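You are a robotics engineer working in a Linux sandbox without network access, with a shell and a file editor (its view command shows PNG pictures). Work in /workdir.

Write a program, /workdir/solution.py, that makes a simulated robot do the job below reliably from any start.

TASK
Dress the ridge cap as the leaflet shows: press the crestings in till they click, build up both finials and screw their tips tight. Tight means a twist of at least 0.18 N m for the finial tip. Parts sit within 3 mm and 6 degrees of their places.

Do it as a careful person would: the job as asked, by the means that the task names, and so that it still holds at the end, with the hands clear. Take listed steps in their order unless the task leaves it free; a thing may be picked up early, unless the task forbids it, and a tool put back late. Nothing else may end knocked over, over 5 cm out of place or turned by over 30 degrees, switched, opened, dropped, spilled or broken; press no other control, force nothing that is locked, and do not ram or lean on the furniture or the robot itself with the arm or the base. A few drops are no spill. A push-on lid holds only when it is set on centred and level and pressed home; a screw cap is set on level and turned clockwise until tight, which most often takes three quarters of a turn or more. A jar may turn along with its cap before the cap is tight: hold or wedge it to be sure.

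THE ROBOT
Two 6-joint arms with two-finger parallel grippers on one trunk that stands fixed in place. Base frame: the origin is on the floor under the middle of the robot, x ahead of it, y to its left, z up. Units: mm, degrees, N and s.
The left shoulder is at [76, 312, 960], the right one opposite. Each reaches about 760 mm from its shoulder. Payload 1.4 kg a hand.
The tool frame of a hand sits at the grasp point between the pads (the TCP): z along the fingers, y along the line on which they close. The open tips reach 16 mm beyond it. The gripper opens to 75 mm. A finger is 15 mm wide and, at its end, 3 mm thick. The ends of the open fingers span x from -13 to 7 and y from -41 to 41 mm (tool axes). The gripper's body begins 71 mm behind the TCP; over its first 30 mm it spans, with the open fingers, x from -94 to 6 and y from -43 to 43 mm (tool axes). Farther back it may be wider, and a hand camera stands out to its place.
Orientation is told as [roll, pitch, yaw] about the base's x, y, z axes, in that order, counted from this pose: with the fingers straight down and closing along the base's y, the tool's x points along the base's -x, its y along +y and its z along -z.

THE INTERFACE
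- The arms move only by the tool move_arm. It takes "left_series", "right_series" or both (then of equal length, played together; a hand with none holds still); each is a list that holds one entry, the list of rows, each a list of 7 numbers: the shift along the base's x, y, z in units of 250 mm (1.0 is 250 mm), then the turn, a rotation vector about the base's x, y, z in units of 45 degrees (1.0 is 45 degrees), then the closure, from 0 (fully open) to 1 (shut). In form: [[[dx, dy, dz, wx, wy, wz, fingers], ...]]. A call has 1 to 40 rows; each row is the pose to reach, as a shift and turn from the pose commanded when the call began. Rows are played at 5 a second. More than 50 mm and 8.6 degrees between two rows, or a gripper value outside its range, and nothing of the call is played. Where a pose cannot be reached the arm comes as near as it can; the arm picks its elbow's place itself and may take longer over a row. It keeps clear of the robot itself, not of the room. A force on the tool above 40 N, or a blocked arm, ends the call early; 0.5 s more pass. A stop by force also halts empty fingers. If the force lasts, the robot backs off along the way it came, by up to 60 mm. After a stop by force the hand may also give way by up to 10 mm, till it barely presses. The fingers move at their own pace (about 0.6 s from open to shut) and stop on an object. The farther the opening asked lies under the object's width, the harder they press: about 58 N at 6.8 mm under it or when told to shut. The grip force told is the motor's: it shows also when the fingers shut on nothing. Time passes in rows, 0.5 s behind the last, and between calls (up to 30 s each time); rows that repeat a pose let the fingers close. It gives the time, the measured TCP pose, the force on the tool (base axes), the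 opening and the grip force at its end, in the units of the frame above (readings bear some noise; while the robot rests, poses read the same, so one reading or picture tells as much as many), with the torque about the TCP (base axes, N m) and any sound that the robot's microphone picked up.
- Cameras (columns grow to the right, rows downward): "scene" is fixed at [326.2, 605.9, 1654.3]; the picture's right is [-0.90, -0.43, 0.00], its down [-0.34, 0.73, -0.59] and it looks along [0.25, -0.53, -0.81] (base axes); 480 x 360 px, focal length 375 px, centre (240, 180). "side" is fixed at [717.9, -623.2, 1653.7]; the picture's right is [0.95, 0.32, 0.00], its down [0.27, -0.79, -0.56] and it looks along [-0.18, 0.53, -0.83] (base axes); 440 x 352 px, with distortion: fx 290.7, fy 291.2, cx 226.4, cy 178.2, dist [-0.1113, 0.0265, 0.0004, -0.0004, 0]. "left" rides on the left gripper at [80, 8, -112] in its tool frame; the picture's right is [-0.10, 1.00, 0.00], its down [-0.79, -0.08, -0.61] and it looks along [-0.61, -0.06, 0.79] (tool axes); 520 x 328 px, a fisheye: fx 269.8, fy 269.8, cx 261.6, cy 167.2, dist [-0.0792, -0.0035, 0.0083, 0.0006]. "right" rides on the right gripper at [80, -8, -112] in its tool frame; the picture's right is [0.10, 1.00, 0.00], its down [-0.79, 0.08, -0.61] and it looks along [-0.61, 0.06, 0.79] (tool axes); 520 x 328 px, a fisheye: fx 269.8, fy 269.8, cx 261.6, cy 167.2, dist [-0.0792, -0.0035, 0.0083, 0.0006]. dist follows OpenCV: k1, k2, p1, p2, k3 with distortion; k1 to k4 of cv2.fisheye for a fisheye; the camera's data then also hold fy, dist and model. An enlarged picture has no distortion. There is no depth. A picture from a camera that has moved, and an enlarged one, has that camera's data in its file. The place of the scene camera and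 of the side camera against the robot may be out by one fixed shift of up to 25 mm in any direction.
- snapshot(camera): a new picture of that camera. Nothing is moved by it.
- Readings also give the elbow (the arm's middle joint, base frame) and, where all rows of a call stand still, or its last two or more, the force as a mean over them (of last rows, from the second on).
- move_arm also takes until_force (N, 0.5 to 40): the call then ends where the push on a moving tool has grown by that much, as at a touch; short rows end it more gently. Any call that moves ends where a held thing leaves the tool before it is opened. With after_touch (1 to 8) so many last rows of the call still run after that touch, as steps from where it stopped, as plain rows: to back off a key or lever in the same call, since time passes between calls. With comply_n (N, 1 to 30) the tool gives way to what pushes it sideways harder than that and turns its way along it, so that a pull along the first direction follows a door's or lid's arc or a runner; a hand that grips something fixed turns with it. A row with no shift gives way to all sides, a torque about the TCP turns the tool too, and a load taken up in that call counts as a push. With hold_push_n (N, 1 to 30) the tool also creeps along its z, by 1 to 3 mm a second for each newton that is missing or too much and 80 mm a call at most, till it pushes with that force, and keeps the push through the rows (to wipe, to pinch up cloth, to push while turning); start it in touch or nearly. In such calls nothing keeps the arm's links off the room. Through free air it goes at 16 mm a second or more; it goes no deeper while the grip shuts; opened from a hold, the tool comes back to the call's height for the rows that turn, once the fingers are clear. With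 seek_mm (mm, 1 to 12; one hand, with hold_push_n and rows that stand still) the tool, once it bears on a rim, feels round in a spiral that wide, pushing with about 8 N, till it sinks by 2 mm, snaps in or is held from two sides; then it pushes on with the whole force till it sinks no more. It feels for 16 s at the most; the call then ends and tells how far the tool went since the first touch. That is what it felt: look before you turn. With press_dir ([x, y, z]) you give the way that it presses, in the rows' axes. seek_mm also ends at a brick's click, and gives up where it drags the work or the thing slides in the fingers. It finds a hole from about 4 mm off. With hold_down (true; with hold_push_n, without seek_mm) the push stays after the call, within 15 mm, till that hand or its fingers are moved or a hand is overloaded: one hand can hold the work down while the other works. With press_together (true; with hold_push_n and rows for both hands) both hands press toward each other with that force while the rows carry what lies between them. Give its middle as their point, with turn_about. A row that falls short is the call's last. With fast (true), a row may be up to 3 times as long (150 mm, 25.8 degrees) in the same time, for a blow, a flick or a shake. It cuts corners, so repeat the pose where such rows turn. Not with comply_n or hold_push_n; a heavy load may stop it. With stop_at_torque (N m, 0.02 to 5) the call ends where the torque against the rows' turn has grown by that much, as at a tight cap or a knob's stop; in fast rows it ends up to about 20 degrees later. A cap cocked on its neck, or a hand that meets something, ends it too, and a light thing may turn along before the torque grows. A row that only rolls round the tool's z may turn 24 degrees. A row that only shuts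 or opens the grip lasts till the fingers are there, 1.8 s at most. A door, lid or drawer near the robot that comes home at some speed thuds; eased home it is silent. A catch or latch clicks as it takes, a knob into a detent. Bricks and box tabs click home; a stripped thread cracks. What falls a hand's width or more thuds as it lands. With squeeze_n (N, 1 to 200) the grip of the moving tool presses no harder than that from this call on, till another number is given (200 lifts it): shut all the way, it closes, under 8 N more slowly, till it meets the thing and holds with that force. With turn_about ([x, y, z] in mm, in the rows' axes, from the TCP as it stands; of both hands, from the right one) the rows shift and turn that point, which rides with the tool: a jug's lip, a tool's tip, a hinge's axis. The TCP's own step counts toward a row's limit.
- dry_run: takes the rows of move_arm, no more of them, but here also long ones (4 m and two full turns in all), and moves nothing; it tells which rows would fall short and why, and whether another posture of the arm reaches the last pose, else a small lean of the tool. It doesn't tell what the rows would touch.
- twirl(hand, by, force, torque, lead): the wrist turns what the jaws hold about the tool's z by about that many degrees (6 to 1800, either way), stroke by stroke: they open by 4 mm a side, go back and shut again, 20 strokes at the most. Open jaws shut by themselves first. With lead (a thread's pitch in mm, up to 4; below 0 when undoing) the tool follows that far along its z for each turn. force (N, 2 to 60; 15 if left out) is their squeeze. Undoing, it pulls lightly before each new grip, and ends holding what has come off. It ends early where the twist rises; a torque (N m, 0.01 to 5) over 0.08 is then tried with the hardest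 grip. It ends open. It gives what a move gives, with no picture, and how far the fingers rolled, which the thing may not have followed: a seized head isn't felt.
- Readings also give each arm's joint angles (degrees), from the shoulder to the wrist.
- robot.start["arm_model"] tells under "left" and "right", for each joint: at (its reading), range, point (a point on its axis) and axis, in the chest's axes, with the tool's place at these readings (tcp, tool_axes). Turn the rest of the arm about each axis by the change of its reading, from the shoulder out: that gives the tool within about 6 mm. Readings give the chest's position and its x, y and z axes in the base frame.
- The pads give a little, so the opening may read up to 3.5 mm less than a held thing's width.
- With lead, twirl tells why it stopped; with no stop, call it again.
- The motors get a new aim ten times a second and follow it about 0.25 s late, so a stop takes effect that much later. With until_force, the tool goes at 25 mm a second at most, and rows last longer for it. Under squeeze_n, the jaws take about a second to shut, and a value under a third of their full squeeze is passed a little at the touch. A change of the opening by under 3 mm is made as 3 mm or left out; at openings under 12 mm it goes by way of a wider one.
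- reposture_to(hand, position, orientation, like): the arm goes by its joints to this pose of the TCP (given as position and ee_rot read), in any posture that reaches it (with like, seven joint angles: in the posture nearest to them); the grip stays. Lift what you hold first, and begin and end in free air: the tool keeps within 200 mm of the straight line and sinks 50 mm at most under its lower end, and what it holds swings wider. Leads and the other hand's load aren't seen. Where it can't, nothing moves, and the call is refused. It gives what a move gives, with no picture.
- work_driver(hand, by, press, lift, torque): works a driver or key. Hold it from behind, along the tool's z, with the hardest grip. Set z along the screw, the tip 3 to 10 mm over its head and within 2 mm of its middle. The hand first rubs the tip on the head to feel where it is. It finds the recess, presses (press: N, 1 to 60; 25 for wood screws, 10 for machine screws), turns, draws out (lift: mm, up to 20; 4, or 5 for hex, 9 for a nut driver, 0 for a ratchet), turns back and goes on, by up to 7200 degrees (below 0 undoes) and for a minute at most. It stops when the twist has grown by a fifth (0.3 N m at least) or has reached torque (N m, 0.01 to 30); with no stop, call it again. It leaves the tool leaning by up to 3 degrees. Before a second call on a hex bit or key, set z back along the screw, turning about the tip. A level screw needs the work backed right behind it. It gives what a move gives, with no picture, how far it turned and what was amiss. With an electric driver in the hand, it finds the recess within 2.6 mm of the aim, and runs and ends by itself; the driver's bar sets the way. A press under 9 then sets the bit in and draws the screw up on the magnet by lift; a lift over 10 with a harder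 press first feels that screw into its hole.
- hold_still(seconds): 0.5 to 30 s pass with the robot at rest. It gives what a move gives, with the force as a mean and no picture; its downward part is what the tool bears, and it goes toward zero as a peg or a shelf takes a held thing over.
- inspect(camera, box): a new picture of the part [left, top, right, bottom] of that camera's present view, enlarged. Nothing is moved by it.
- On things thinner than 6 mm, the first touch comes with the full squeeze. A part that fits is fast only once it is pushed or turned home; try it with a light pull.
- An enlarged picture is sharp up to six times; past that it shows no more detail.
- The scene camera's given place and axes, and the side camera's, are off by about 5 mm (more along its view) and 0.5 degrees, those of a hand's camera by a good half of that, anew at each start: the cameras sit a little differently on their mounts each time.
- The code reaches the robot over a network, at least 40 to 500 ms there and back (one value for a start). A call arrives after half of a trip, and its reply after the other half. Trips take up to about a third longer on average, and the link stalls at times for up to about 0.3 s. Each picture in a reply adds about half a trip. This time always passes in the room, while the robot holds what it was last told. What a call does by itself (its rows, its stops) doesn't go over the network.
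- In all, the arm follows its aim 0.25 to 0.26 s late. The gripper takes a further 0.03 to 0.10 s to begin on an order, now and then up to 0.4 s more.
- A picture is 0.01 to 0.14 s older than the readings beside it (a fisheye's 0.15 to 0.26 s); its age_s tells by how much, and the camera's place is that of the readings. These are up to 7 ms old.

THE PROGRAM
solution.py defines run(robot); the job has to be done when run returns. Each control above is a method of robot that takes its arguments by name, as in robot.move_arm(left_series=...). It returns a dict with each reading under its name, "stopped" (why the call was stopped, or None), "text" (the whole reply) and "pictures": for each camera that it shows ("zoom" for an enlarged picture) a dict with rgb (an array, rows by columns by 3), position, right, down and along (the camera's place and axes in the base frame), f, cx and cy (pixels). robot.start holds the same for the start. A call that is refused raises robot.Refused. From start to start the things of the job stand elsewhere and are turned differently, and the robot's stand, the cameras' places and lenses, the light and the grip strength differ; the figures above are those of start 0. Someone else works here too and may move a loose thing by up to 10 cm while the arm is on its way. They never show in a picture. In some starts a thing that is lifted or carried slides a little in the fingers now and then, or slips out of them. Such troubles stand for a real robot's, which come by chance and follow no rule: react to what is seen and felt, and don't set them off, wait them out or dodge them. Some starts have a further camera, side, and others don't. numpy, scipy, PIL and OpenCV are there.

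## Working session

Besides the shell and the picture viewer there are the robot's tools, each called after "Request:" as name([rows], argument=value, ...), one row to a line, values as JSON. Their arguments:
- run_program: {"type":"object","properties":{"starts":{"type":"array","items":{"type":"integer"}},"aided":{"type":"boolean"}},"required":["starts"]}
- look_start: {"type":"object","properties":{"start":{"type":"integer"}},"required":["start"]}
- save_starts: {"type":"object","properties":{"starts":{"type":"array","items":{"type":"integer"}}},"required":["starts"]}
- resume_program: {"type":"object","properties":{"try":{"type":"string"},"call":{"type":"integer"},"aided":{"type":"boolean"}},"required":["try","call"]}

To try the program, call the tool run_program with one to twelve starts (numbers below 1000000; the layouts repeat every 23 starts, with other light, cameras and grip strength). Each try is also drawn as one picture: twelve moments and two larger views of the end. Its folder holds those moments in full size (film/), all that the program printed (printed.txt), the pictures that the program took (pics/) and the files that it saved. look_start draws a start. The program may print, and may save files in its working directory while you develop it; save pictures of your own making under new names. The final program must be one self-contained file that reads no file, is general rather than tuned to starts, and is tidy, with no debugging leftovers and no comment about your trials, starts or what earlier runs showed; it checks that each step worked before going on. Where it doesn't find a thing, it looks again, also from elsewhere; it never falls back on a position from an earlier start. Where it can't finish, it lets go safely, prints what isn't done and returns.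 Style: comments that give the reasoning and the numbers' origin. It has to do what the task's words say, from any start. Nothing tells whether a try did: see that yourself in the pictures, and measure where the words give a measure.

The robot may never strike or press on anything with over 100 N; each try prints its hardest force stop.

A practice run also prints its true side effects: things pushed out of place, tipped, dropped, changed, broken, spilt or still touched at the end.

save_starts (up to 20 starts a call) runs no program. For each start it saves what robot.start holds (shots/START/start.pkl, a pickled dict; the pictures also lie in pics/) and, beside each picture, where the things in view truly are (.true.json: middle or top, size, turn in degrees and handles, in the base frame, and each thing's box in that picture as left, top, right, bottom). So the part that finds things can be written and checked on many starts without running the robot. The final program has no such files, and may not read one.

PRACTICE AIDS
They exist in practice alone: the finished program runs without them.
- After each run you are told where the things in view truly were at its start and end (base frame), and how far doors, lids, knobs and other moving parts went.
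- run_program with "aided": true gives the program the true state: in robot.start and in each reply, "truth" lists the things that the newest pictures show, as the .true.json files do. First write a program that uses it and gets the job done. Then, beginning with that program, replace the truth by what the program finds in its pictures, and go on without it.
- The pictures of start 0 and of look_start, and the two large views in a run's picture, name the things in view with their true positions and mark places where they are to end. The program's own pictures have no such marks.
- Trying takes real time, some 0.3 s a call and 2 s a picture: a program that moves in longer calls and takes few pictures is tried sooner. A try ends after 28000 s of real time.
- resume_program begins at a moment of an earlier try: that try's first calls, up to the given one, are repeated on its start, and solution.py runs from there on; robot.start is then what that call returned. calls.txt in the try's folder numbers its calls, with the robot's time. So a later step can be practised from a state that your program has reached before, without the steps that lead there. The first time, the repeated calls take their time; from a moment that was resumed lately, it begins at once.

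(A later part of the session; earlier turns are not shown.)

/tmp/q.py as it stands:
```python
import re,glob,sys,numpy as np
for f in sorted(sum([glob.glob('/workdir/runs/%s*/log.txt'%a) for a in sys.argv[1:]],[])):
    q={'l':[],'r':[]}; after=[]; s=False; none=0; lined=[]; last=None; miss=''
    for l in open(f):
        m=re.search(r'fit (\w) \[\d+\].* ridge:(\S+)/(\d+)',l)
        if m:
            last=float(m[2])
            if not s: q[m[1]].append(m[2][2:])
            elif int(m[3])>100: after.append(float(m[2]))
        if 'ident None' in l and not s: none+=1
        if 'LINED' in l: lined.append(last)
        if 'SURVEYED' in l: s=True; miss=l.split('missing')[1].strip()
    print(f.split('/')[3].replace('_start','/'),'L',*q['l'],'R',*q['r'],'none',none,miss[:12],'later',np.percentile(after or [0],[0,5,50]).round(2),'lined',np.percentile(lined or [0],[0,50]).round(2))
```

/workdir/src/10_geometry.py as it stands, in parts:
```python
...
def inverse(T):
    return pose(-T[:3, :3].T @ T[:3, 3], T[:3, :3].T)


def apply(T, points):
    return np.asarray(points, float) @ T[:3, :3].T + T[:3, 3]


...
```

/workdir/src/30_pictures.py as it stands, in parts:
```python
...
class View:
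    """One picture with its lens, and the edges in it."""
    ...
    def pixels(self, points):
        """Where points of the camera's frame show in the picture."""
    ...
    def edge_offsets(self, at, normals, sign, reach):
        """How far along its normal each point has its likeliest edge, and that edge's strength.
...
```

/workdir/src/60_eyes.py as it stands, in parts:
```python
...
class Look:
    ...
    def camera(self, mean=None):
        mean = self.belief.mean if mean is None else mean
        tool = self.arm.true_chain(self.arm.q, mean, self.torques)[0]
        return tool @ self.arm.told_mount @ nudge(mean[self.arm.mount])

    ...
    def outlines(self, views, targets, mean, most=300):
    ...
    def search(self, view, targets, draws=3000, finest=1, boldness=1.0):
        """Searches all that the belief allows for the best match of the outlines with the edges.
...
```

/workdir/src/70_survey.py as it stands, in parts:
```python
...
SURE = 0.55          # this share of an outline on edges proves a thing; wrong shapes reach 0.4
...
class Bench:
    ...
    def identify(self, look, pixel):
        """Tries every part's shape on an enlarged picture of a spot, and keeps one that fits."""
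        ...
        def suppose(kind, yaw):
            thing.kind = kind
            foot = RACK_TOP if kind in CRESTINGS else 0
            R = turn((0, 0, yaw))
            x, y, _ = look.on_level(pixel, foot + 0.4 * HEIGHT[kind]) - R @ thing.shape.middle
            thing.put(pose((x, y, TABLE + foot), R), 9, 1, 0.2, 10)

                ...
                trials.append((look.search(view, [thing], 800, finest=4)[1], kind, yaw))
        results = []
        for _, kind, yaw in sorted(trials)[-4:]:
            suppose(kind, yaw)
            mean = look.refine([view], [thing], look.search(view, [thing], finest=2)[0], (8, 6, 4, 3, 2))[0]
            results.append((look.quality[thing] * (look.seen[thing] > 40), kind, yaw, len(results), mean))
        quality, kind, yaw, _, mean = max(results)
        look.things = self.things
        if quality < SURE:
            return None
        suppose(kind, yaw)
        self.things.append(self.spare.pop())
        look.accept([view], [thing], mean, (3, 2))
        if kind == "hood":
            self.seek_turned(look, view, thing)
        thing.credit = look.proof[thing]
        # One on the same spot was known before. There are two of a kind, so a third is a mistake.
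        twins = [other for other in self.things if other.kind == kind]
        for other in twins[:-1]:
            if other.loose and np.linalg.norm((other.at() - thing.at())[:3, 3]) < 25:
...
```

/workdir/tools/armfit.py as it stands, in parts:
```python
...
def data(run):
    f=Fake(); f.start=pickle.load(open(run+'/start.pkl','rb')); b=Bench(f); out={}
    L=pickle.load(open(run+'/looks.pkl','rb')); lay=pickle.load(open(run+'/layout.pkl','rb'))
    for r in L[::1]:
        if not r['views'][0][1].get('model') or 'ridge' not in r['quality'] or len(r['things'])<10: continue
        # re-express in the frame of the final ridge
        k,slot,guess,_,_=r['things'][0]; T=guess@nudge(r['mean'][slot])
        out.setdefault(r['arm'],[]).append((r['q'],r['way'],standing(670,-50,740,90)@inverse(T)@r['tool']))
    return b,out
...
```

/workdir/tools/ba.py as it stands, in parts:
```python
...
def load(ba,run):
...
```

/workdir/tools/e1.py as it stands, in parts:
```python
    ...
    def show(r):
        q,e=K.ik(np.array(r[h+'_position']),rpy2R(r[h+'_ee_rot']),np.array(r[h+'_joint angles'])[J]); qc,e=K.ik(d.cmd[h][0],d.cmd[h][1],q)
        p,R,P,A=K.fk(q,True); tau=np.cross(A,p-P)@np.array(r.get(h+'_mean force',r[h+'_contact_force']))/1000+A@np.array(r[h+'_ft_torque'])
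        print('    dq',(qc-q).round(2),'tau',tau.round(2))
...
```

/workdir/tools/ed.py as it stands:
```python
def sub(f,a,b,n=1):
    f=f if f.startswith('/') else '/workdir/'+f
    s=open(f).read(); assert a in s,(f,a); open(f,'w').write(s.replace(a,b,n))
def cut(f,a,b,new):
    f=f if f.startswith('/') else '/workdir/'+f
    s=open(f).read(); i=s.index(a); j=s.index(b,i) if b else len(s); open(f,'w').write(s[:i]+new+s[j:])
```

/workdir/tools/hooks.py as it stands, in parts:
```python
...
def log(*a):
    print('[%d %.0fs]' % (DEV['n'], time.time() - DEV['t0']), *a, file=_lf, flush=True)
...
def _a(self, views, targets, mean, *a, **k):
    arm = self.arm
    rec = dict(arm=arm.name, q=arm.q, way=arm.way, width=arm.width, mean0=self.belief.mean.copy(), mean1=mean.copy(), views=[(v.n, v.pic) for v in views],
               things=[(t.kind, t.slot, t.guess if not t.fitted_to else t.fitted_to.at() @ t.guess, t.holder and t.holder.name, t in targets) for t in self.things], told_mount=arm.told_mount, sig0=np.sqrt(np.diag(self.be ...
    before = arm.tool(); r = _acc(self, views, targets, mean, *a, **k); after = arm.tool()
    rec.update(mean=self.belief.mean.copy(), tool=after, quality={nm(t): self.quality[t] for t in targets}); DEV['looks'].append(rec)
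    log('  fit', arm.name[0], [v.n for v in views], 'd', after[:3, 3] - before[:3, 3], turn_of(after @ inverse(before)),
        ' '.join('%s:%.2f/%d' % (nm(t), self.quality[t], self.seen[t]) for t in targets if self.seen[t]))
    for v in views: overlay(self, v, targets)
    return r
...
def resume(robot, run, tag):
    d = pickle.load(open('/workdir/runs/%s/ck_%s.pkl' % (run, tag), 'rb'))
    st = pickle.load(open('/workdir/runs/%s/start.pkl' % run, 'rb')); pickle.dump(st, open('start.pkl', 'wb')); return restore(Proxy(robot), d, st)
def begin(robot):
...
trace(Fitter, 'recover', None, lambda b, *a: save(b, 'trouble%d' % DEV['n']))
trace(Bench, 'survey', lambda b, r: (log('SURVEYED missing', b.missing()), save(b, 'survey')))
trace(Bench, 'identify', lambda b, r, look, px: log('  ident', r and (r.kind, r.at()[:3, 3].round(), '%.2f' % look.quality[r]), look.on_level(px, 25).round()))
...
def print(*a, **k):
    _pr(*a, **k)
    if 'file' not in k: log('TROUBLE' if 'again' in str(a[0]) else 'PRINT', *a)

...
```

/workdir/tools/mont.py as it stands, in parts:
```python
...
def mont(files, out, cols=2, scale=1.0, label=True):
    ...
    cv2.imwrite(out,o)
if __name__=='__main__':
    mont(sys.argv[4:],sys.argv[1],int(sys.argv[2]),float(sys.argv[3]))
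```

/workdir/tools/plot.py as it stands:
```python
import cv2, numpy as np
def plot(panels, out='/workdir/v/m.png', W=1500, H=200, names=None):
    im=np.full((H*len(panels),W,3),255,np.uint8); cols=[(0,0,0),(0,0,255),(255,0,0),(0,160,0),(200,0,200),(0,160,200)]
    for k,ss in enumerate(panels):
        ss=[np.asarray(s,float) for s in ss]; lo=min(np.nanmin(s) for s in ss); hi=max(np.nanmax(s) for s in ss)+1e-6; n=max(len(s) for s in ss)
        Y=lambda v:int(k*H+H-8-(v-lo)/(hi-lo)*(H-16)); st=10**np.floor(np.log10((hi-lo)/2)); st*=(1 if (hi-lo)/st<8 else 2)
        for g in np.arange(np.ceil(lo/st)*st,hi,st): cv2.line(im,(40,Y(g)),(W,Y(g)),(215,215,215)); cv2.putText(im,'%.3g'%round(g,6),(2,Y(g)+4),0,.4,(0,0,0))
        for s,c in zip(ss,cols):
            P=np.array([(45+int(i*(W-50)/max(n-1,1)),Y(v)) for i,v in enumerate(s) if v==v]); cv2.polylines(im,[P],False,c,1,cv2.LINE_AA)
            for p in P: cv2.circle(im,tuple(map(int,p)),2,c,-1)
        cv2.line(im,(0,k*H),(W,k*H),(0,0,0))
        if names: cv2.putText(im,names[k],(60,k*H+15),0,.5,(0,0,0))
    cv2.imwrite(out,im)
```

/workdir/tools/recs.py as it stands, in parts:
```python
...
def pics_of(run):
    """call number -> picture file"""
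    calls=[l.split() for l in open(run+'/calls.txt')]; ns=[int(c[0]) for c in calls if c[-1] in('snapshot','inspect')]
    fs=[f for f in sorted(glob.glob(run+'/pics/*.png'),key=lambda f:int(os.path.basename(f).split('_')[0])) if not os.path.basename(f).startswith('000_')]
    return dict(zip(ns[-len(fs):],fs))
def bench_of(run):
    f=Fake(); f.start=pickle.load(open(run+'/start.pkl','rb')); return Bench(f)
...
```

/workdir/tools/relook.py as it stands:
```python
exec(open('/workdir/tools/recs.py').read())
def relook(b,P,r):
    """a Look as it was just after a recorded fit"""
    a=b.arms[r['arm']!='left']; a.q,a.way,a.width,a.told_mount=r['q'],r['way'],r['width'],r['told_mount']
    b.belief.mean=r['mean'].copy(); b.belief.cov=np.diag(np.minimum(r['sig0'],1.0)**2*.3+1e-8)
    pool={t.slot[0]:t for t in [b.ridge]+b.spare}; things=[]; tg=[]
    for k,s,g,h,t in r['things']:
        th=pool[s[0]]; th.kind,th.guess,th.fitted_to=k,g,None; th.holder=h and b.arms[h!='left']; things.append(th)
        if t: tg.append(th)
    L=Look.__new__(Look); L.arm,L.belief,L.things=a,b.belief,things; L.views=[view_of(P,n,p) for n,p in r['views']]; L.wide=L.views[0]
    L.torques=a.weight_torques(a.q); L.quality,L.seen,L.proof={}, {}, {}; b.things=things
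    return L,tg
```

Request:
run_program(starts=[25,31,23,27], aided=true)

```text
start 25: the program ran to its end; ended at 73 s after 65 calls; force stops 0; side effects: none; picture: runs/044_start25/film.png
truly, at the start (base frame, mm): end hood middle [765.0, 297.0, 767.0], turned 54.0 degrees; weather washer middle [451.0, 246.0, 744.0], turned 113.0 degrees; finial pedestal middle [561.0, 126.0, 758.0], turned 119.0 degrees; finial globe middle [551.0, 353.0, 762.0], turned 84.0 degrees; finial collar middle [547.0, 289.0, 746.0], turned 82.0 degrees; end hood middle [749.0, -373.0, 767.0], turned -84.0 degrees; weather washer middle [611.0, -492.0, 744.0], turned -118.0 degrees; finial pedestal middle [504.0, -464.0, 758.0], turned -99.0 degrees; finial globe middle [552.0, -339.0, 762.0], turned -103.0 degrees; finial collar middle [459.0, -333.0, 746.0], turned -73.0 degrees; lily cresting middle [477.0, 85.0, 793.0], turned -87.0 degrees; clover cresting middle [480.0, 13.0, 783.0], turned -87.0 degrees; ring cresting middle [473.0, 157.0, 774.0], turned -87.0 degrees; finial tip middle [486.0, 364.0, 779.0], turned -66.0 degrees; lily cresting middle [494.0, -249.0, 793.0], turned -101.0 degrees; clover cresting middle [522.0, -108.0, 783.0], turned -101.0 degrees
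truly, at the end (base frame, mm): end hood middle [765.0, 297.0, 767.0], turned 54.0 degrees; weather washer middle [451.0, 246.0, 744.0], turned 113.0 degrees; finial pedestal middle [561.0, 126.0, 758.0], turned 119.0 degrees; finial globe middle [551.0, 353.0, 762.0], turned 84.0 degrees; finial collar middle [547.0, 289.0, 746.0], turned 82.0 degrees; end hood middle [749.0, -373.0, 767.0], turned -84.0 degrees; weather washer middle [611.0, -492.0, 744.0], turned -118.0 degrees; finial pedestal middle [504.0, -464.0, 758.0], turned -99.0 degrees; finial globe middle [552.0, -339.0, 762.0], turned -103.0 degrees; finial collar middle [459.0, -333.0, 746.0], turned -73.0 degrees; lily cresting middle [477.0, 85.0, 793.0], turned -87.0 degrees; clover cresting middle [480.0, 13.0, 783.0], turned -87.0 degrees; ring cresting middle [473.0, 157.0, 774.0], turned -87.0 degrees; finial tip middle [486.0, 364.0, 779.0], turned -66.0 degrees; lily cresting middle [494.0, -249.0, 793.0], turned -101.0 degrees; clover cresting middle [522.0, -108.0, 783.0], turned -101.0 degrees

start 31: the program ran to its end; ended at 63 s after 63 calls; force stops 0; side effects: none; picture: runs/044_start31/film.png
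truly, at the start (base frame, mm): end hood middle [779.0, 318.0, 767.0], turned 105.0 degrees; weather washer middle [572.0, 230.0, 744.0], turned 119.0 degrees; finial pedestal middle [663.0, 269.0, 758.0], turned 98.0 degrees; finial globe middle [568.0, 382.0, 762.0], turned 112.0 degrees; finial collar middle [473.0, 279.0, 746.0], turned 108.0 degrees; end hood middle [753.0, -444.0, 767.0], turned -86.0 degrees; weather washer middle [561.0, -408.0, 744.0], turned -124.0 degrees; finial pedestal middle [471.0, -407.0, 758.0], turned -86.0 degrees; finial globe middle [539.0, -312.0, 762.0], turned -112.0 degrees; finial collar middle [460.0, -335.0, 746.0], turned -70.0 degrees; lily cresting middle [516.0, 82.0, 793.0], turned -113.0 degrees; clover cresting middle [488.0, 15.0, 783.0], turned -113.0 degrees; ring cresting middle [544.0, 148.0, 774.0], turned -113.0 degrees; finial tip middle [544.0, 303.0, 779.0], turned -125.0 degrees; lily cresting middle [463.0, -192.0, 793.0], turned -123.0 degrees; clover cresting middle [540.0, -70.0, 783.0], turned -123.0 degrees
truly, at the end (base frame, mm): end hood middle [779.0, 318.0, 767.0], turned 105.0 degrees; weather washer middle [572.0, 230.0, 744.0], turned 119.0 degrees; finial pedestal middle [663.0, 269.0, 758.0], turned 98.0 degrees; finial globe middle [568.0, 382.0, 762.0], turned 112.0 degrees; finial collar middle [473.0, 279.0, 746.0], turned 108.0 degrees; end hood middle [753.0, -444.0, 767.0], turned -86.0 degrees; weather washer middle [561.0, -408.0, 744.0], turned -124.0 degrees; finial pedestal middle [471.0, -407.0, 758.0], turned -86.0 degrees; finial globe middle [539.0, -312.0, 762.0], turned -112.0 degrees; finial collar middle [460.0, -335.0, 746.0], turned -70.0 degrees; lily cresting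 middle [516.0, 82.0, 793.0], turned -113.0 degrees; clover cresting middle [488.0, 15.0, 783.0], turned -113.0 degrees; ring cresting middle [544.0, 148.0, 774.0], turned -113.0 degrees; finial tip middle [544.0, 303.0, 779.0], turned -125.0 degrees; lily cresting middle [463.0, -192.0, 793.0], turned -123.0 degrees; clover cresting middle [540.0, -70.0, 783.0], turned -123.0 degrees

start 23: the program ran to its end; ended at 67 s after 73 calls; force stops 0; side effects: none; picture: runs/044_start23/film.png
truly, at the start (base frame, mm): end hood middle [773.0, 346.0, 767.0], turned 68.0 degrees; weather washer middle [454.0, 254.0, 744.0], turned 76.0 degrees; finial pedestal middle [571.0, 234.0, 758.0], turned 84.0 degrees; finial globe middle [560.0, 321.0, 762.0], turned 56.0 degrees; finial collar middle [453.0, 319.0, 746.0], turned 77.0 degrees; end hood middle [676.0, -369.0, 767.0], turned -94.0 degrees; weather washer middle [650.0, -468.0, 744.0], turned -98.0 degrees; finial pedestal middle [459.0, -441.0, 758.0], turned -117.0 degrees; finial globe middle [574.0, -339.0, 762.0], turned -76.0 degrees; finial collar middle [495.0, -323.0, 746.0], turned -77.0 degrees; lily cresting middle [527.0, 68.0, 793.0], turned -97.0 degrees; clover cresting middle [518.0, -4.0, 783.0], turned -97.0 degrees; ring cresting middle [536.0, 139.0, 774.0], turned -97.0 degrees; finial tip middle [538.0, 441.0, 779.0], turned -117.0 degrees; lily cresting middle [514.0, -238.0, 793.0], turned -99.0 degrees; clover cresting middle [537.0, -96.0, 783.0], turned -99.0 degrees
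truly, at the end (base frame, mm): end hood middle [773.0, 346.0, 767.0], turned 68.0 degrees; weather washer middle [454.0, 254.0, 744.0], turned 76.0 degrees; finial pedestal middle [571.0, 234.0, 758.0], turned 84.0 degrees; finial globe middle [560.0, 321.0, 762.0], turned 56.0 degrees; finial collar middle [453.0, 319.0, 746.0], turned 77.0 degrees; end hood middle [676.0, -369.0, 767.0], turned -94.0 degrees; weather washer middle [650.0, -468.0, 744.0], turned -98.0 degrees; finial pedestal middle [459.0, -441.0, 758.0], turned -117.0 degrees; finial globe middle [574.0, -339.0, 762.0], turned -76.0 degrees; finial collar middle [495.0, -323.0, 746.0], turned -77.0 degrees; lily cresting middle [527.0, 68.0, 793.0], turned -97.0 degrees; clover cresting middle [518.0, -4.0, 783.0], turned -97.0 degrees; ring cresting middle [536.0, 139.0, 774.0], turned -97.0 degrees; finial tip middle [538.0, 441.0, 779.0], turned -117.0 degrees; lily cresting middle [514.0, -238.0, 793.0], turned -99.0 degrees; clover cresting middle [537.0, -96.0, 783.0], turned -99.0 degrees

start 27: the program ran to its end; ended at 77 s after 69 calls; force stops 0; side effects: none; picture: runs/044_start27/film.png
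truly, at the start (base frame, mm): end hood middle [792.0, 262.0, 767.0], turned 76.0 degrees; weather washer middle [474.0, 231.0, 744.0], turned 71.0 degrees; finial pedestal middle [576.0, 282.0, 758.0], turned 81.0 degrees; finial globe middle [639.0, 364.0, 762.0], turned 103.0 degrees; finial collar middle [459.0, 306.0, 746.0], turned 58.0 degrees; end hood middle [811.0, -459.0, 767.0], turned -58.0 degrees; weather washer middle [555.0, -495.0, 744.0], turned -68.0 degrees; finial pedestal middle [460.0, -403.0, 758.0], turned -82.0 degrees; finial globe middle [635.0, -377.0, 762.0], turned -66.0 degrees; finial collar middle [509.0, -331.0, 746.0], turned -54.0 degrees; lily cresting middle [479.0, 89.0, 793.0], turned -70.0 degrees; clover cresting middle [504.0, 22.0, 783.0], turned -70.0 degrees; ring cresting middle [455.0, 157.0, 774.0], turned -70.0 degrees; finial tip middle [560.0, 399.0, 779.0], turned -99.0 degrees; lily cresting middle [504.0, -229.0, 793.0], turned -80.0 degrees; clover cresting middle [478.0, -87.0, 783.0], turned -80.0 degrees
truly, at the end (base frame, mm): end hood middle [792.0, 262.0, 767.0], turned 76.0 degrees; weather washer middle [474.0, 231.0, 744.0], turned 71.0 degrees; finial pedestal middle [576.0, 282.0, 758.0], turned 81.0 degrees; finial globe middle [639.0, 364.0, 762.0], turned 103.0 degrees; finial collar middle [459.0, 306.0, 746.0], turned 58.0 degrees; end hood middle [811.0, -459.0, 767.0], turned -58.0 degrees; weather washer middle [555.0, -495.0, 744.0], turned -68.0 degrees; finial pedestal middle [460.0, -403.0, 758.0], turned -82.0 degrees; finial globe middle [635.0, -377.0, 762.0], turned -66.0 degrees; finial collar middle [509.0, -331.0, 746.0], turned -54.0 degrees; lily cresting middle [479.0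, 89.0, 793.0], turned -70.0 degrees; clover cresting middle [504.0, 22.0, 783.0], turned -70.0 degrees; ring cresting middle [455.0, 157.0, 774.0], turned -70.0 degrees; finial tip middle [560.0, 399.0, 779.0], turned -99.0 degrees; lily cresting middle [504.0, -229.0, 793.0], turned -80.0 degrees; clover cresting middle [478.0, -87.0, 783.0], turned -80.0 degrees
```

```bash
cd /workdir && python3 /tmp/q.py 044; for s in 25 31 23 27; do echo == $s; grep -E "fit . \[.*ridge|Error" runs/044_start$s/log.txt | sed 's/  */ /g; s/\[[0-9]* [0-9]*s\] fit//; s/\(ridge:[^ ]*\).*/\1/' | tr '\n' ';' | cut -c1-900; echo; grep "ident None" runs/044_start$s/log.txt | sed 's/.*None//; s/  */ /g; s/ 765.//' | tr -d '\n.'; echo; done
```

```text
044/23 L 75 79 79 78 R 75 78 79 80 none 14 [] later [0. 0. 0.] lined [0. 0.]
044/25 L 81 81 76 77 R 68 76 74 79 none 6 [] later [0. 0. 0.] lined [0. 0.]
044/27 L 79 79 74 80 R 83 83 74 84 none 10 [] later [0. 0. 0.] lined [0. 0.]
044/31 L 75 77 66 77 R 88 83 81 86 none 5 [] later [0. 0. 0.] lined [0. 0.]
== 25
 l [7, 8, 9] d [ 17.6 -4.84 -10.12] [ 0.03 -3.76 -0.81] ridge:0.79/767; l [10] d [0.03 0.07 0.02] [ 0.01 -0. -0. ] ridge:0.81/300; l [23] d [ 0.33 -0.41 2.73] [-0.21 -0.19 -0.05] ridge:0.81/241; l [30] d [3.69 3.06 2.74] [-0.08 -0.45 0.08] ridge:0.76/185; l [33] d [ 0.36 -0.24 1.19] [-0.12 -0.21 0.01] ridge:0.77/195; r [42, 43, 44] d [ 2.82 -3.99 -0.81] [0.47 0.53 0.3 ] ridge:0.70/810; r [45] d [-0.26 1.23 2.79] [-0.15 0.5 -0.33] ridge:0.68/296; r [55] d [ 0.92 1.25 -2.69] [ 0.15 0.41 -0.06] ridge:0.76/223; r [61] d [-2.99 6.2 0.1 ] [ 0.73 -0.01 0.05] ridge:0.74/155; r [64] d [-0.02 -0.04 1.77] [ 0.03 -0.2 -0.25] ridge:0.79/271;

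 [516 65] [ 498 -249] [ 498 -246] [ 510 -258] [417 155] [ 397 -368]
== 31
 l [7, 8, 9] d [10.61 -2.51 -5.53] [ 0.2 -2.35 -0.45] ridge:0.75/777; l [10] d [-0. 0.09 0.06] [0. 0. 0.01] ridge:0.75/300; l [23] d [ 0.22 -0.29 1.29] [-0.03 -0.15 0.29] ridge:0.77/243; l [29] d [1.68 1.25 1.64] [-0.33 -0.12 -0.07] ridge:0.66/179; l [33] d [0.22 0.36 0.25] [-0.15 -0.05 0.17] ridge:0.77/178; r [42, 43, 44] d [-1.37 1.81 0.76] [-0.33 -0.09 -0.28] ridge:0.84/833; r [45] d [-0.31 1.24 -0.21] [-0.06 -0.11 -0.11] ridge:0.88/315; r [53] d [-0.18 1.08 0.2 ] [ 0.32 0.12 -0.1 ] ridge:0.83/245; r [57] d [-0.69 -2.6 1.89] [ 0.06 -0.4 0.26] ridge:0.81/174; r [60] d [ 0.3 -1.21 1.21] [-0.02 -0.29 0.03] ridge:0.86/272;

 [654 257] [651 253] [649 285] [ 882 -302] [ 885 -354]
== 23
 l [8, 9, 10] d [-4.52 2.51 4.71] [ 0.49 0.68 -0.02] ridge:0.76/804; l [11] d [-0. -0.02 0.08] [-0.01 -0. -0. ] ridge:0.75/299; l [23] d [ 0.96 -0.09 0.38] [-0.55 -0.2 -1.06] ridge:0.79/252; l [32] d [-2.9 3.92 0.28] [-0.34 -0.08 -1.29] ridge:0.79/186; l [36] d [-1.18 0.88 0.74] [0.02 0.03 0. ] ridge:0.78/203; r [45, 46, 47] d [-0.52 -0.83 -0.04] [ 0.05 -0.1 0.04] ridge:0.73/822; r [48] d [-0.74 1.7 0.33] [-0.16 -0.04 -0.25] ridge:0.75/318; r [60] d [0.34 0.73 0.44] [ 0.14 -0.01 -0.05] ridge:0.78/240; r [66] d [ 1.04 -0.11 1.43] [ 0.17 -0.33 -0.05] ridge:0.79/163; r [72] d [1.14 2.46 0.27] [ 0.16 -0.16 0.05] ridge:0.80/263;

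 [544 231] [821 244] [513 445] [ 499 -300] [544 234] [ 518 -238] [548 244] [ 664 -297] [ 395 -300] [ 396 -398] [ 396 -518] [ 398 -640] [ 395 -377] [ 395 -296]
== 27
 l [7, 8, 9] d [ 6.48 -1.88 -3.89] [-0.01 -1.37 -0.28] ridge:0.79/757; l [10] d [0.07 0.03 0.08] [-0. -0.02 0.01] ridge:0.79/301; l [22] d [ 0.13 -0.13 0.17] [ 0.34 -0.13 1. ] ridge:0.79/238; l [31] d [ 2.68 -0.77 1.22] [-0.29 -0.13 0.7 ] ridge:0.74/186; l [34] d [ 1.12 -2.06 0.83] [-0.33 -0.18 0.22] ridge:0.80/175; r [43, 44, 45] d [-2.01 0.5 -2.84] [ 0.04 -0.92 0.14] ridge:0.79/783; r [46] d [-0.02 0.37 -0.99] [-0.02 -0.26 0.06] ridge:0.83/298; r [56] d [0.57 2.28 2.45] [ 0.56 -0.1 0.24] ridge:0.83/228; r [60] d [ 0.56 -3.96 2.48] [ 0.3 -0.28 0.23] ridge:0.74/156; r [66] d [ 0.5 -2.45 -0.44] [ 0.02 -0.16 -0.1 ] ridge:0.84/273;

 [763 227] [ 489 -200] [ 479 -310] [ 529 -478] [504 -24] [ 506 -126] [ 395 -374] [ 396 -291] [ 852 -328] [ 889 -372]
```

```bash
cd /workdir && cat > /tmp/t4.py <<'E'
exec(open('/workdir/tools/relook.py').read())
import re,time
ims=[]
def cases(run,only_none=True):
    b=bench_of(run); P=pics_of(run); R=pickle.load(open(run+'/looks.pkl','rb')); truth=pickle.load(open(run+'/start.pkl','rb'))['truth']
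    for l in open(run+'/log.txt'):
        if 'SURVEYED' in l: break
        m=re.search(r'^\[(\d+) .*ident (None|\(.*\)) \[(.*?)\]$',l)
        if not m or (only_none and m[2]!='None'): continue
        n=int(m[1]); xy=np.array([float(x) for x in m[3].split()])
        t=min(truth,key=lambda d:np.linalg.norm(np.array(d['centre'][:2])-xy[:2]-(12,0))); d=np.linalg.norm(np.array(t['centre'][:2])-xy[:2]-(12,0))
        r=[r for r in R if r['views'][0][0]<n][-1]; w=[r for r in R if r['views'][0][0]<n and r['views'][0][1].get('model')=='fisheye'][-1]
        b.spare=[x for x in b.spare+b.things if x is not b.ridge]; b.spare=sorted(set(b.spare),key=lambda t:t.slot[0])
        L,tg=relook(b,P,dict(r,views=w['views'][:1])); b.spare=[x for x in b.spare if x not in b.things]
        b.belief.cov*=.1
        j=json.load(open(P[n][:-4]+'.json')); v=View(dict(j,rgb=cv2.imread(P[n])[...,::-1].copy())); L.enlarge=lambda *a: v
        pixel=L.wide.pixels(apply(inverse(L.camera()),xy))
        yield b,L,v,pixel,n,(t['name'] if d<35 else None)
if __name__=='__main__':
  for run in sys.argv[1:]:
    for b,L,v,pixel,n,name in cases('/workdir/runs/'+run):
        if not name: continue
        qs=[]; f=L.refine
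        def g(views,t,*a):
            r=f(views,t,*a); qs.append((L.quality[t[0]],t[0].kind,int(L.seen[t[0]]),t[0].guess,r[0],t[0])); return r
        L.refine=g; got=b.identify(L,pixel); print(run[-7:],n,name,got and got.kind,' '.join('%s:%.2f/%d'%(k,q,s) for q,k,s,*_ in qs[:4]))
        q,k,s,G,m,t=max(qs,key=lambda x:x[0]); t.kind,t.guess=k,G; L.things=[x for x in b.things if x is not t]+[t]; im=v.rgb[...,::-1].copy()
        for _,_,o,_ in L.outlines([v],[t],m):
            off,st=v.edge_offsets(o.at,o.normals,o.sign,3)
            for p,aa,bb in zip(o.at,off,st): cv2.circle(im,tuple(np.round(p).astype(int)),2,(0,200,0) if abs(aa)<1.5 and bb>1 else (0,0,255),-1)
        ims.append(cv2.resize(im,(300,300),interpolation=cv2.INTER_AREA))
  mont(ims,'/workdir/v/m.png',5)
E
python3 /tmp/t4.py 044_start31 044_start23 044_start27 044_start25
```

```text
start31 12 finial pedestal None washer:0.15/108 collar:0.14/108 globe:0.24/134 pedestal:0.53/178
start31 24 finial pedestal None ring:0.15/220 collar:0.35/94 pedestal:0.40/159 globe:0.24/114
start31 30 finial pedestal None ring:0.12/151 ring:0.07/124 tip:0.11/121 collar:0.25/73
start23 13 finial pedestal None washer:0.23/122 collar:0.18/119 globe:0.24/141 pedestal:0.53/186
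start23 18 finial tip None lily:0.17/59 ring:0.16/40 clover:0.18/58 tip:0.96/37
start23 20 finial collar None ring:0.15/36 ring:0.15/36 globe:0.32/20 collar:0.71/16
start23 24 finial pedestal None washer:0.24/140 collar:0.14/134 globe:0.07/163 pedestal:0.48/223
start23 29 lily cresting None ring:0.31/61 ring:0.33/73 collar:0.25/42 clover:0.44/112
start23 33 finial pedestal None washer:0.15/120 collar:0.31/116 globe:0.19/148 pedestal:0.49/198
start27 18 lily cresting None clover:0.34/53 lily:0.29/57 clover:0.52/51 ring:0.81/31
start27 19 finial collar None ring:0.29/32 ring:0.35/30 globe:0.41/17 collar:0.87/18
start27 49 weather washer None ring:0.26/45 ring:0.25/46 ring:0.34/48 washer:0.31/24
start25 20 lily cresting lily collar:0.27/23 lily:0.62/59 ring:0.32/31 clover:0.54/53
start25 27 lily cresting None clover:0.43/98 ring:0.31/74 ring:0.34/65 collar:0.35/38
start25 49 lily cresting None clover:0.18/288 clover:0.20/292 lily:0.45/315 lily:0.49/316
```

View /workdir/v/m.png

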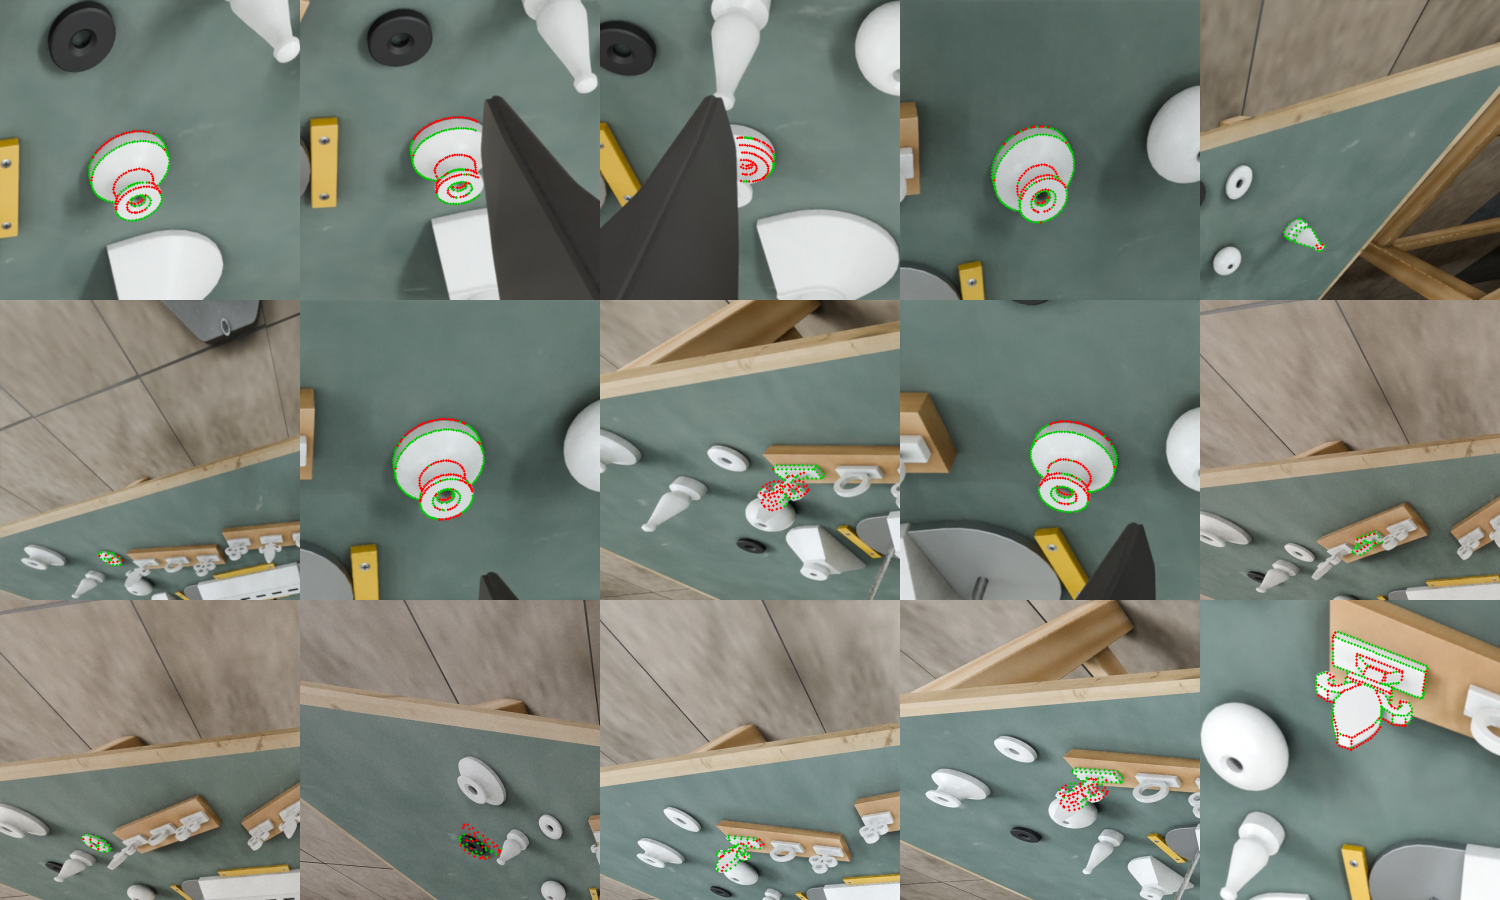

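```bash
cd /workdir && PYTHONPATH=tools python3 - <<'E'
from ed import *
sub('src/70_survey.py','''        if quality < SURE:
            return None
        suppose(kind, yaw)
''','''        # White on white, a part's inner edges may not show. Then it has to beat the other shapes clearly.
        if quality < np.clip(1.5 * max([0] + [result[0] for result in results if result[1] != kind]), 0.45, SURE):
            return None
        suppose(kind, yaw)
''')
E
f(){ grep -v "  sync\|  fit\|CHECKP" runs/043_start$1/log.txt | sed 's/  */ /g; s/\.0\b//g' | awk -F'[][ ]' -v a=$2 -v b=$3 '$2>=a && $2<=b' | cut -c1-190; echo; }; f 29 615 660; f 7 655 685;  grep -h "force" runs/043_start27/log.txt | cut -c1-200
```

```text
[619 999s] SETDOWN [('washer', array([ 608., -408.]), 'TRUE [621, -406, 744] yaw -112 tilt 0 z [740, 748] err [-13.43 -1.84 -0.45]'), ('tip', array([ 684., -356.]), '')]
[621 1008s] PLAN washer right 2.03 lean 47.5 [ 607.57 -407.83 739.55] bearing -20
[626 1016s] sight washer 0.94
[630 1020s] sight washer 0.96
[633 1022s] settle [-0.39 1.6 -4.01 -0.26 0.09 0.21] -> [-0.06 -0.41 -0.92 0.01 -0.17 -0.26] tries 3 J3 99
[636 1025s] sight washer 0.96
[637 1026s] settle [ 0.07 1.59 -7.94 -0.02 -0.16 -0.17] -> [-0.21 -0.03 -0.86 0.02 -0.19 -0.24] tries 1 J3 99
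[638 1027s] MOVED weather washer [ 617. -405. 744.] yaw -115 tilt 0
[638 1027s] TROUBLE Trying again: the washer isn't in the hand.
[645 1037s] ident ('washer', array([ 603., -407., 740.]), '0.96') [ 587. -390. 765.]
[647 1046s] PLAN washer right 2.01 lean 47.5 [ 603.2 -407.36 739.78] bearing -20
[652 1053s] sight washer 0.95
[656 1057s] sight washer 0.98
[657 1058s] settle [-0.18 2.94 -3.26 0.29 0.31 0.11] -> [-0.48 -0.13 -0.86 0.19 0.14 -0.04] tries 1 J3 101
[660 1061s] sight washer 0.99

[655 979s] sight globe 0.92
[659 985s] sight globe 0.92
[661 986s] settle [ 2.27 -2.6 -0.45 -0.03 -0.26 -0.24] -> [0.09 0.47 0.11 0.3 0.54 0.32] tries 2 J3 98
[664 989s] sight globe 0.92
[667 991s] settle [-0.55 -0.47 -5.94 0.32 0.59 0.16] -> [-1.28 -0.18 0.08 0.23 0.88 0.07] tries 3 J3 98
[669 994s] EXTRA {'stopped in row 7 (left hand)': 'the held thing left the tool; the commanded pose is now the measured one'}
[669 994s] TROUBLE Trying again: the globe isn't in the hand.
[676 1002s] ident ('globe', array([628., 275., 740.]), '0.84') [626. 275. 765.]
[678 1015s] PLAN globe left 0.51 lean 50 [627.96 274.98 739.85] bearing -0
[683 1023s] sight globe 0.93

[616 936s] EXTRA {'stopped in row 4 (right hand)': 'the force on the tool passed its limit at 40 N (the readings are from after the stop); the commanded pose is now the measured one'}
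```

```bash
cd /workdir && cat > F <<'E'
#!/bin/sh
# F run from to [width]
grep -v "  sync\|  fit\|CHECKP" /workdir/runs/$1/log.txt | sed 's/  */ /g; s/\.0\b//g; s/; the commanded pose is now the measured one//' | awk -F'[][ ]' -v a=$2 -v b=$3 '$2>=a && $2<=b' | cut -c1-${4:-170} | head -50
E
chmod +x F; ./F 043_start27 609 635; python3 - <<'E'
import pickle,numpy as np
np.set_printoptions(precision=1,suppress=True,linewidth=200)
for m in pickle.load(open('runs/043_start27/moves.pkl','rb')):
    if 608<=m['n']<=622: print(m['n'],m['by'],m['held'],m['done'],'tool',m['tool'][:3,3],'z',m['tool'][:3,2],'q',m['q'],'aim',m['aims'][-1],len(m['aims']),'F',m['F'])
E
```

```text
[609 914s] RAKED [ 763.15 -444.97 739.74] -55.6028808309543 TRUE [775, -452, 767] yaw -54 tilt 0 z [740, 794] err [-3.21 -5.09 -0.25]
[616 936s] EXTRA {'stopped in row 4 (right hand)': 'the force on the tool passed its limit at 40 N (the readings are from after the stop)'}
[623 944s] SETDOWN [('tip', array([551., -73.]), '')]
[625 960s] PLAN hood right 2.01 lean 65 [ 762.74 -444.87 739.63] bearing -2
[630 973s] sight hood 0.62
[634 977s] sight hood 0.74
610 follow tip True tool [ 742.  -451.5 1007.9] z [ 1.  -0.1 -0.2] q [-13.1  52.6  55.2  -4.2  83.8  -2.5] aim [-13.   50.5  53.4  -2.4  83.8  -2.5] 8 F [-0.3, 0.4, -2.4]
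611 follow tip True tool [ 514.5  -84.2 1013.7] z [ 0.4  0.2 -0.9] q [25.8 40.8 43.7 67.6 90.8 -0.3] aim [25.7 44.1 38.9 70.1 90.1  0.5] 19 F [-3.5, -2.5, -2.9]
612 follow tip True tool [546.4 -76.2 827.7] z [ 0.4  0.2 -0.9] q [25.3 50.3 69.8 32.1 91.1 -0.6] aim [25.1 51.7 69.9 31.  91.6 -1.4] 9 F [0.2, 0.2, 1.2]
613 rest tip True tool [546.2 -73.8 828.6] z [ 0.4  0.2 -0.9] q [25.3 50.3 69.7 32.  91.  -0.6] aim [25.2 50.5 69.1 32.1 91.  -0.6] 2 F [-3.4, -1.2, -0.1]
616 follow tip False tool [547.8 -73.6 820.4] z [ 0.4  0.2 -0.9] q [25.4 51.2 70.  30.4 90.9 -0.5] aim [25.6 53.2 71.7 28.2 90.2  0.6] 4 F [-1.8, 0.0, 0.8]
618 rest tip True tool [548.5 -74.6 820.7] z [ 0.4  0.2 -0.9] q [25.4 51.2 70.1 30.3 90.9 -0.6] aim [25.3 51.4 69.2 30.3 90.9 -0.5] 2 F [-0.5, -0.6, -0.3]
619 grip tip True tool [548.6 -74.7 820.7] z [ 0.4  0.2 -0.9] q [25.3 51.2 70.  30.3 90.9 -0.6] aim [25.3 51.4 69.2 30.3 90.9 -0.5] 2 F [-0.5, 0.0, -0.4]
620 follow None True tool [521.3 -88.  883.1] z [ 0.4  0.2 -0.9] q [25.3 39.9 75.3 36.6 90.8 -0.7] aim [25.2 38.2 75.8 37.6 90.8 -0.6] 11 F [3.4, 2.4, 1.2]
621 rest None True tool [521.6 -88.4 882.4] z [ 0.4  0.2 -0.9] q [25.2 40.  75.3 36.6 90.9 -0.6] aim [25.1 40.1 74.6 36.4 90.8 -0.7] 2 F [-2.6, -0.9, -0.3]
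```

```bash
cd /workdir && python3 - <<'E'
import re,glob,collections,numpy as np
D=collections.defaultdict(list); S=collections.defaultdict(list); T=[]
for f in glob.glob('runs/043*/log.txt'):
    if '25' in f: continue
    s=f.split('start')[1].split('/')[0]; tt=[]; n=0
    for l in open(f):
        m=re.search(r'FITTED (\w+) (-?1) \[(.*?)\] proof (\S+)',l)
        if m: D[m[1]].append((float(m[4]),s))
        m=re.search(r'sight (\w+) (\S+)',l)
        if m: S[m[1]].append((float(m[2]),s))
        m=re.search(r'TIGHTEN (\w+) (\S+) (\d+)',l)
        if m: tt.append(m[1][0]+m[2]+'/'+m[3])
        m=re.search(r'SCREWED h (\S+)',l)
        if m: tt.append('h'+m[1]+';')
    print(s,*tt)
for k in D: print(k,'fitted',*['%.2f(%s)'%x for x in sorted(D[k])[:3]],'sight',*['%.2f(%s)'%x for x in sorted(S[k])[:5]])
E
```

```text
33 F-0.47/1 T0.54/14 h0.0; T0.5/11 h0.8;
24 F0.41/2 T0.55/14 h0.3; F0.06/13 F0.06/13 T0.48/12 h-0.0;
23 T0.58/5 h0.4; T0.5/6 h0.1;
26 T0.48/14 h-0.4; T0.6/13 h0.4;
32 F0.09/1 T0.52/14 h-0.0; T0.6/4 h0.1;
29 T0.7/3 h-0.2; T0.57/10 h0.4;
30 F0.05/13 F0.1/1 T0.51/14 h0.0; T0.51/9 h0.4;
31 T0.52/10 h-0.2; T0.5/13 h0.2;
7 T0.49/14 h-0.2; T0.49/14 h0.5;
27 F0.11/1 T0.53/13 h-0.1; F0.01/1 T0.47/14 h-0.2;
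34 T0.56/12 h0.0; T0.67/3 h0.3;
lily fitted 0.39(32) 0.41(33) 0.41(33) sight 0.50(29) 0.54(23) 0.58(24) 0.58(24) 0.60(31)
clover fitted 0.38(33) 0.48(7) 0.49(31) sight 0.56(33) 0.64(33) 0.67(31) 0.69(32) 0.70(23)
ring fitted 0.46(29) 0.52(7) 0.55(33) sight 0.75(31) 0.77(33) 0.79(23) 0.79(29) 0.80(30)
hood fitted 0.63(29) 0.66(23) 0.67(24) sight 0.13(31) 0.62(27) 0.67(31) 0.68(29) 0.69(23)
washer fitted 0.65(31) 0.79(30) 0.80(7) sight 0.73(31) 0.82(23) 0.82(31) 0.83(31) 0.87(23)
pedestal fitted 0.34(29) 0.46(33) 0.56(30) sight 0.66(32) 0.66(33) 0.69(32) 0.70(33) 0.70(7)
globe fitted 0.42(33) 0.51(29) 0.60(7) sight 0.10(29) 0.84(29) 0.86(23) 0.88(23) 0.90(23)
collar fitted 0.50(29) 0.53(33) 0.57(31) sight 0.03(24) 0.59(30) 0.61(7) 0.64(30) 0.65(7)
tip fitted 0.48(29) 0.60(33) 0.67(33) sight 0.57(31) 0.60(23) 0.66(23) 0.67(27) 0.70(23)
```

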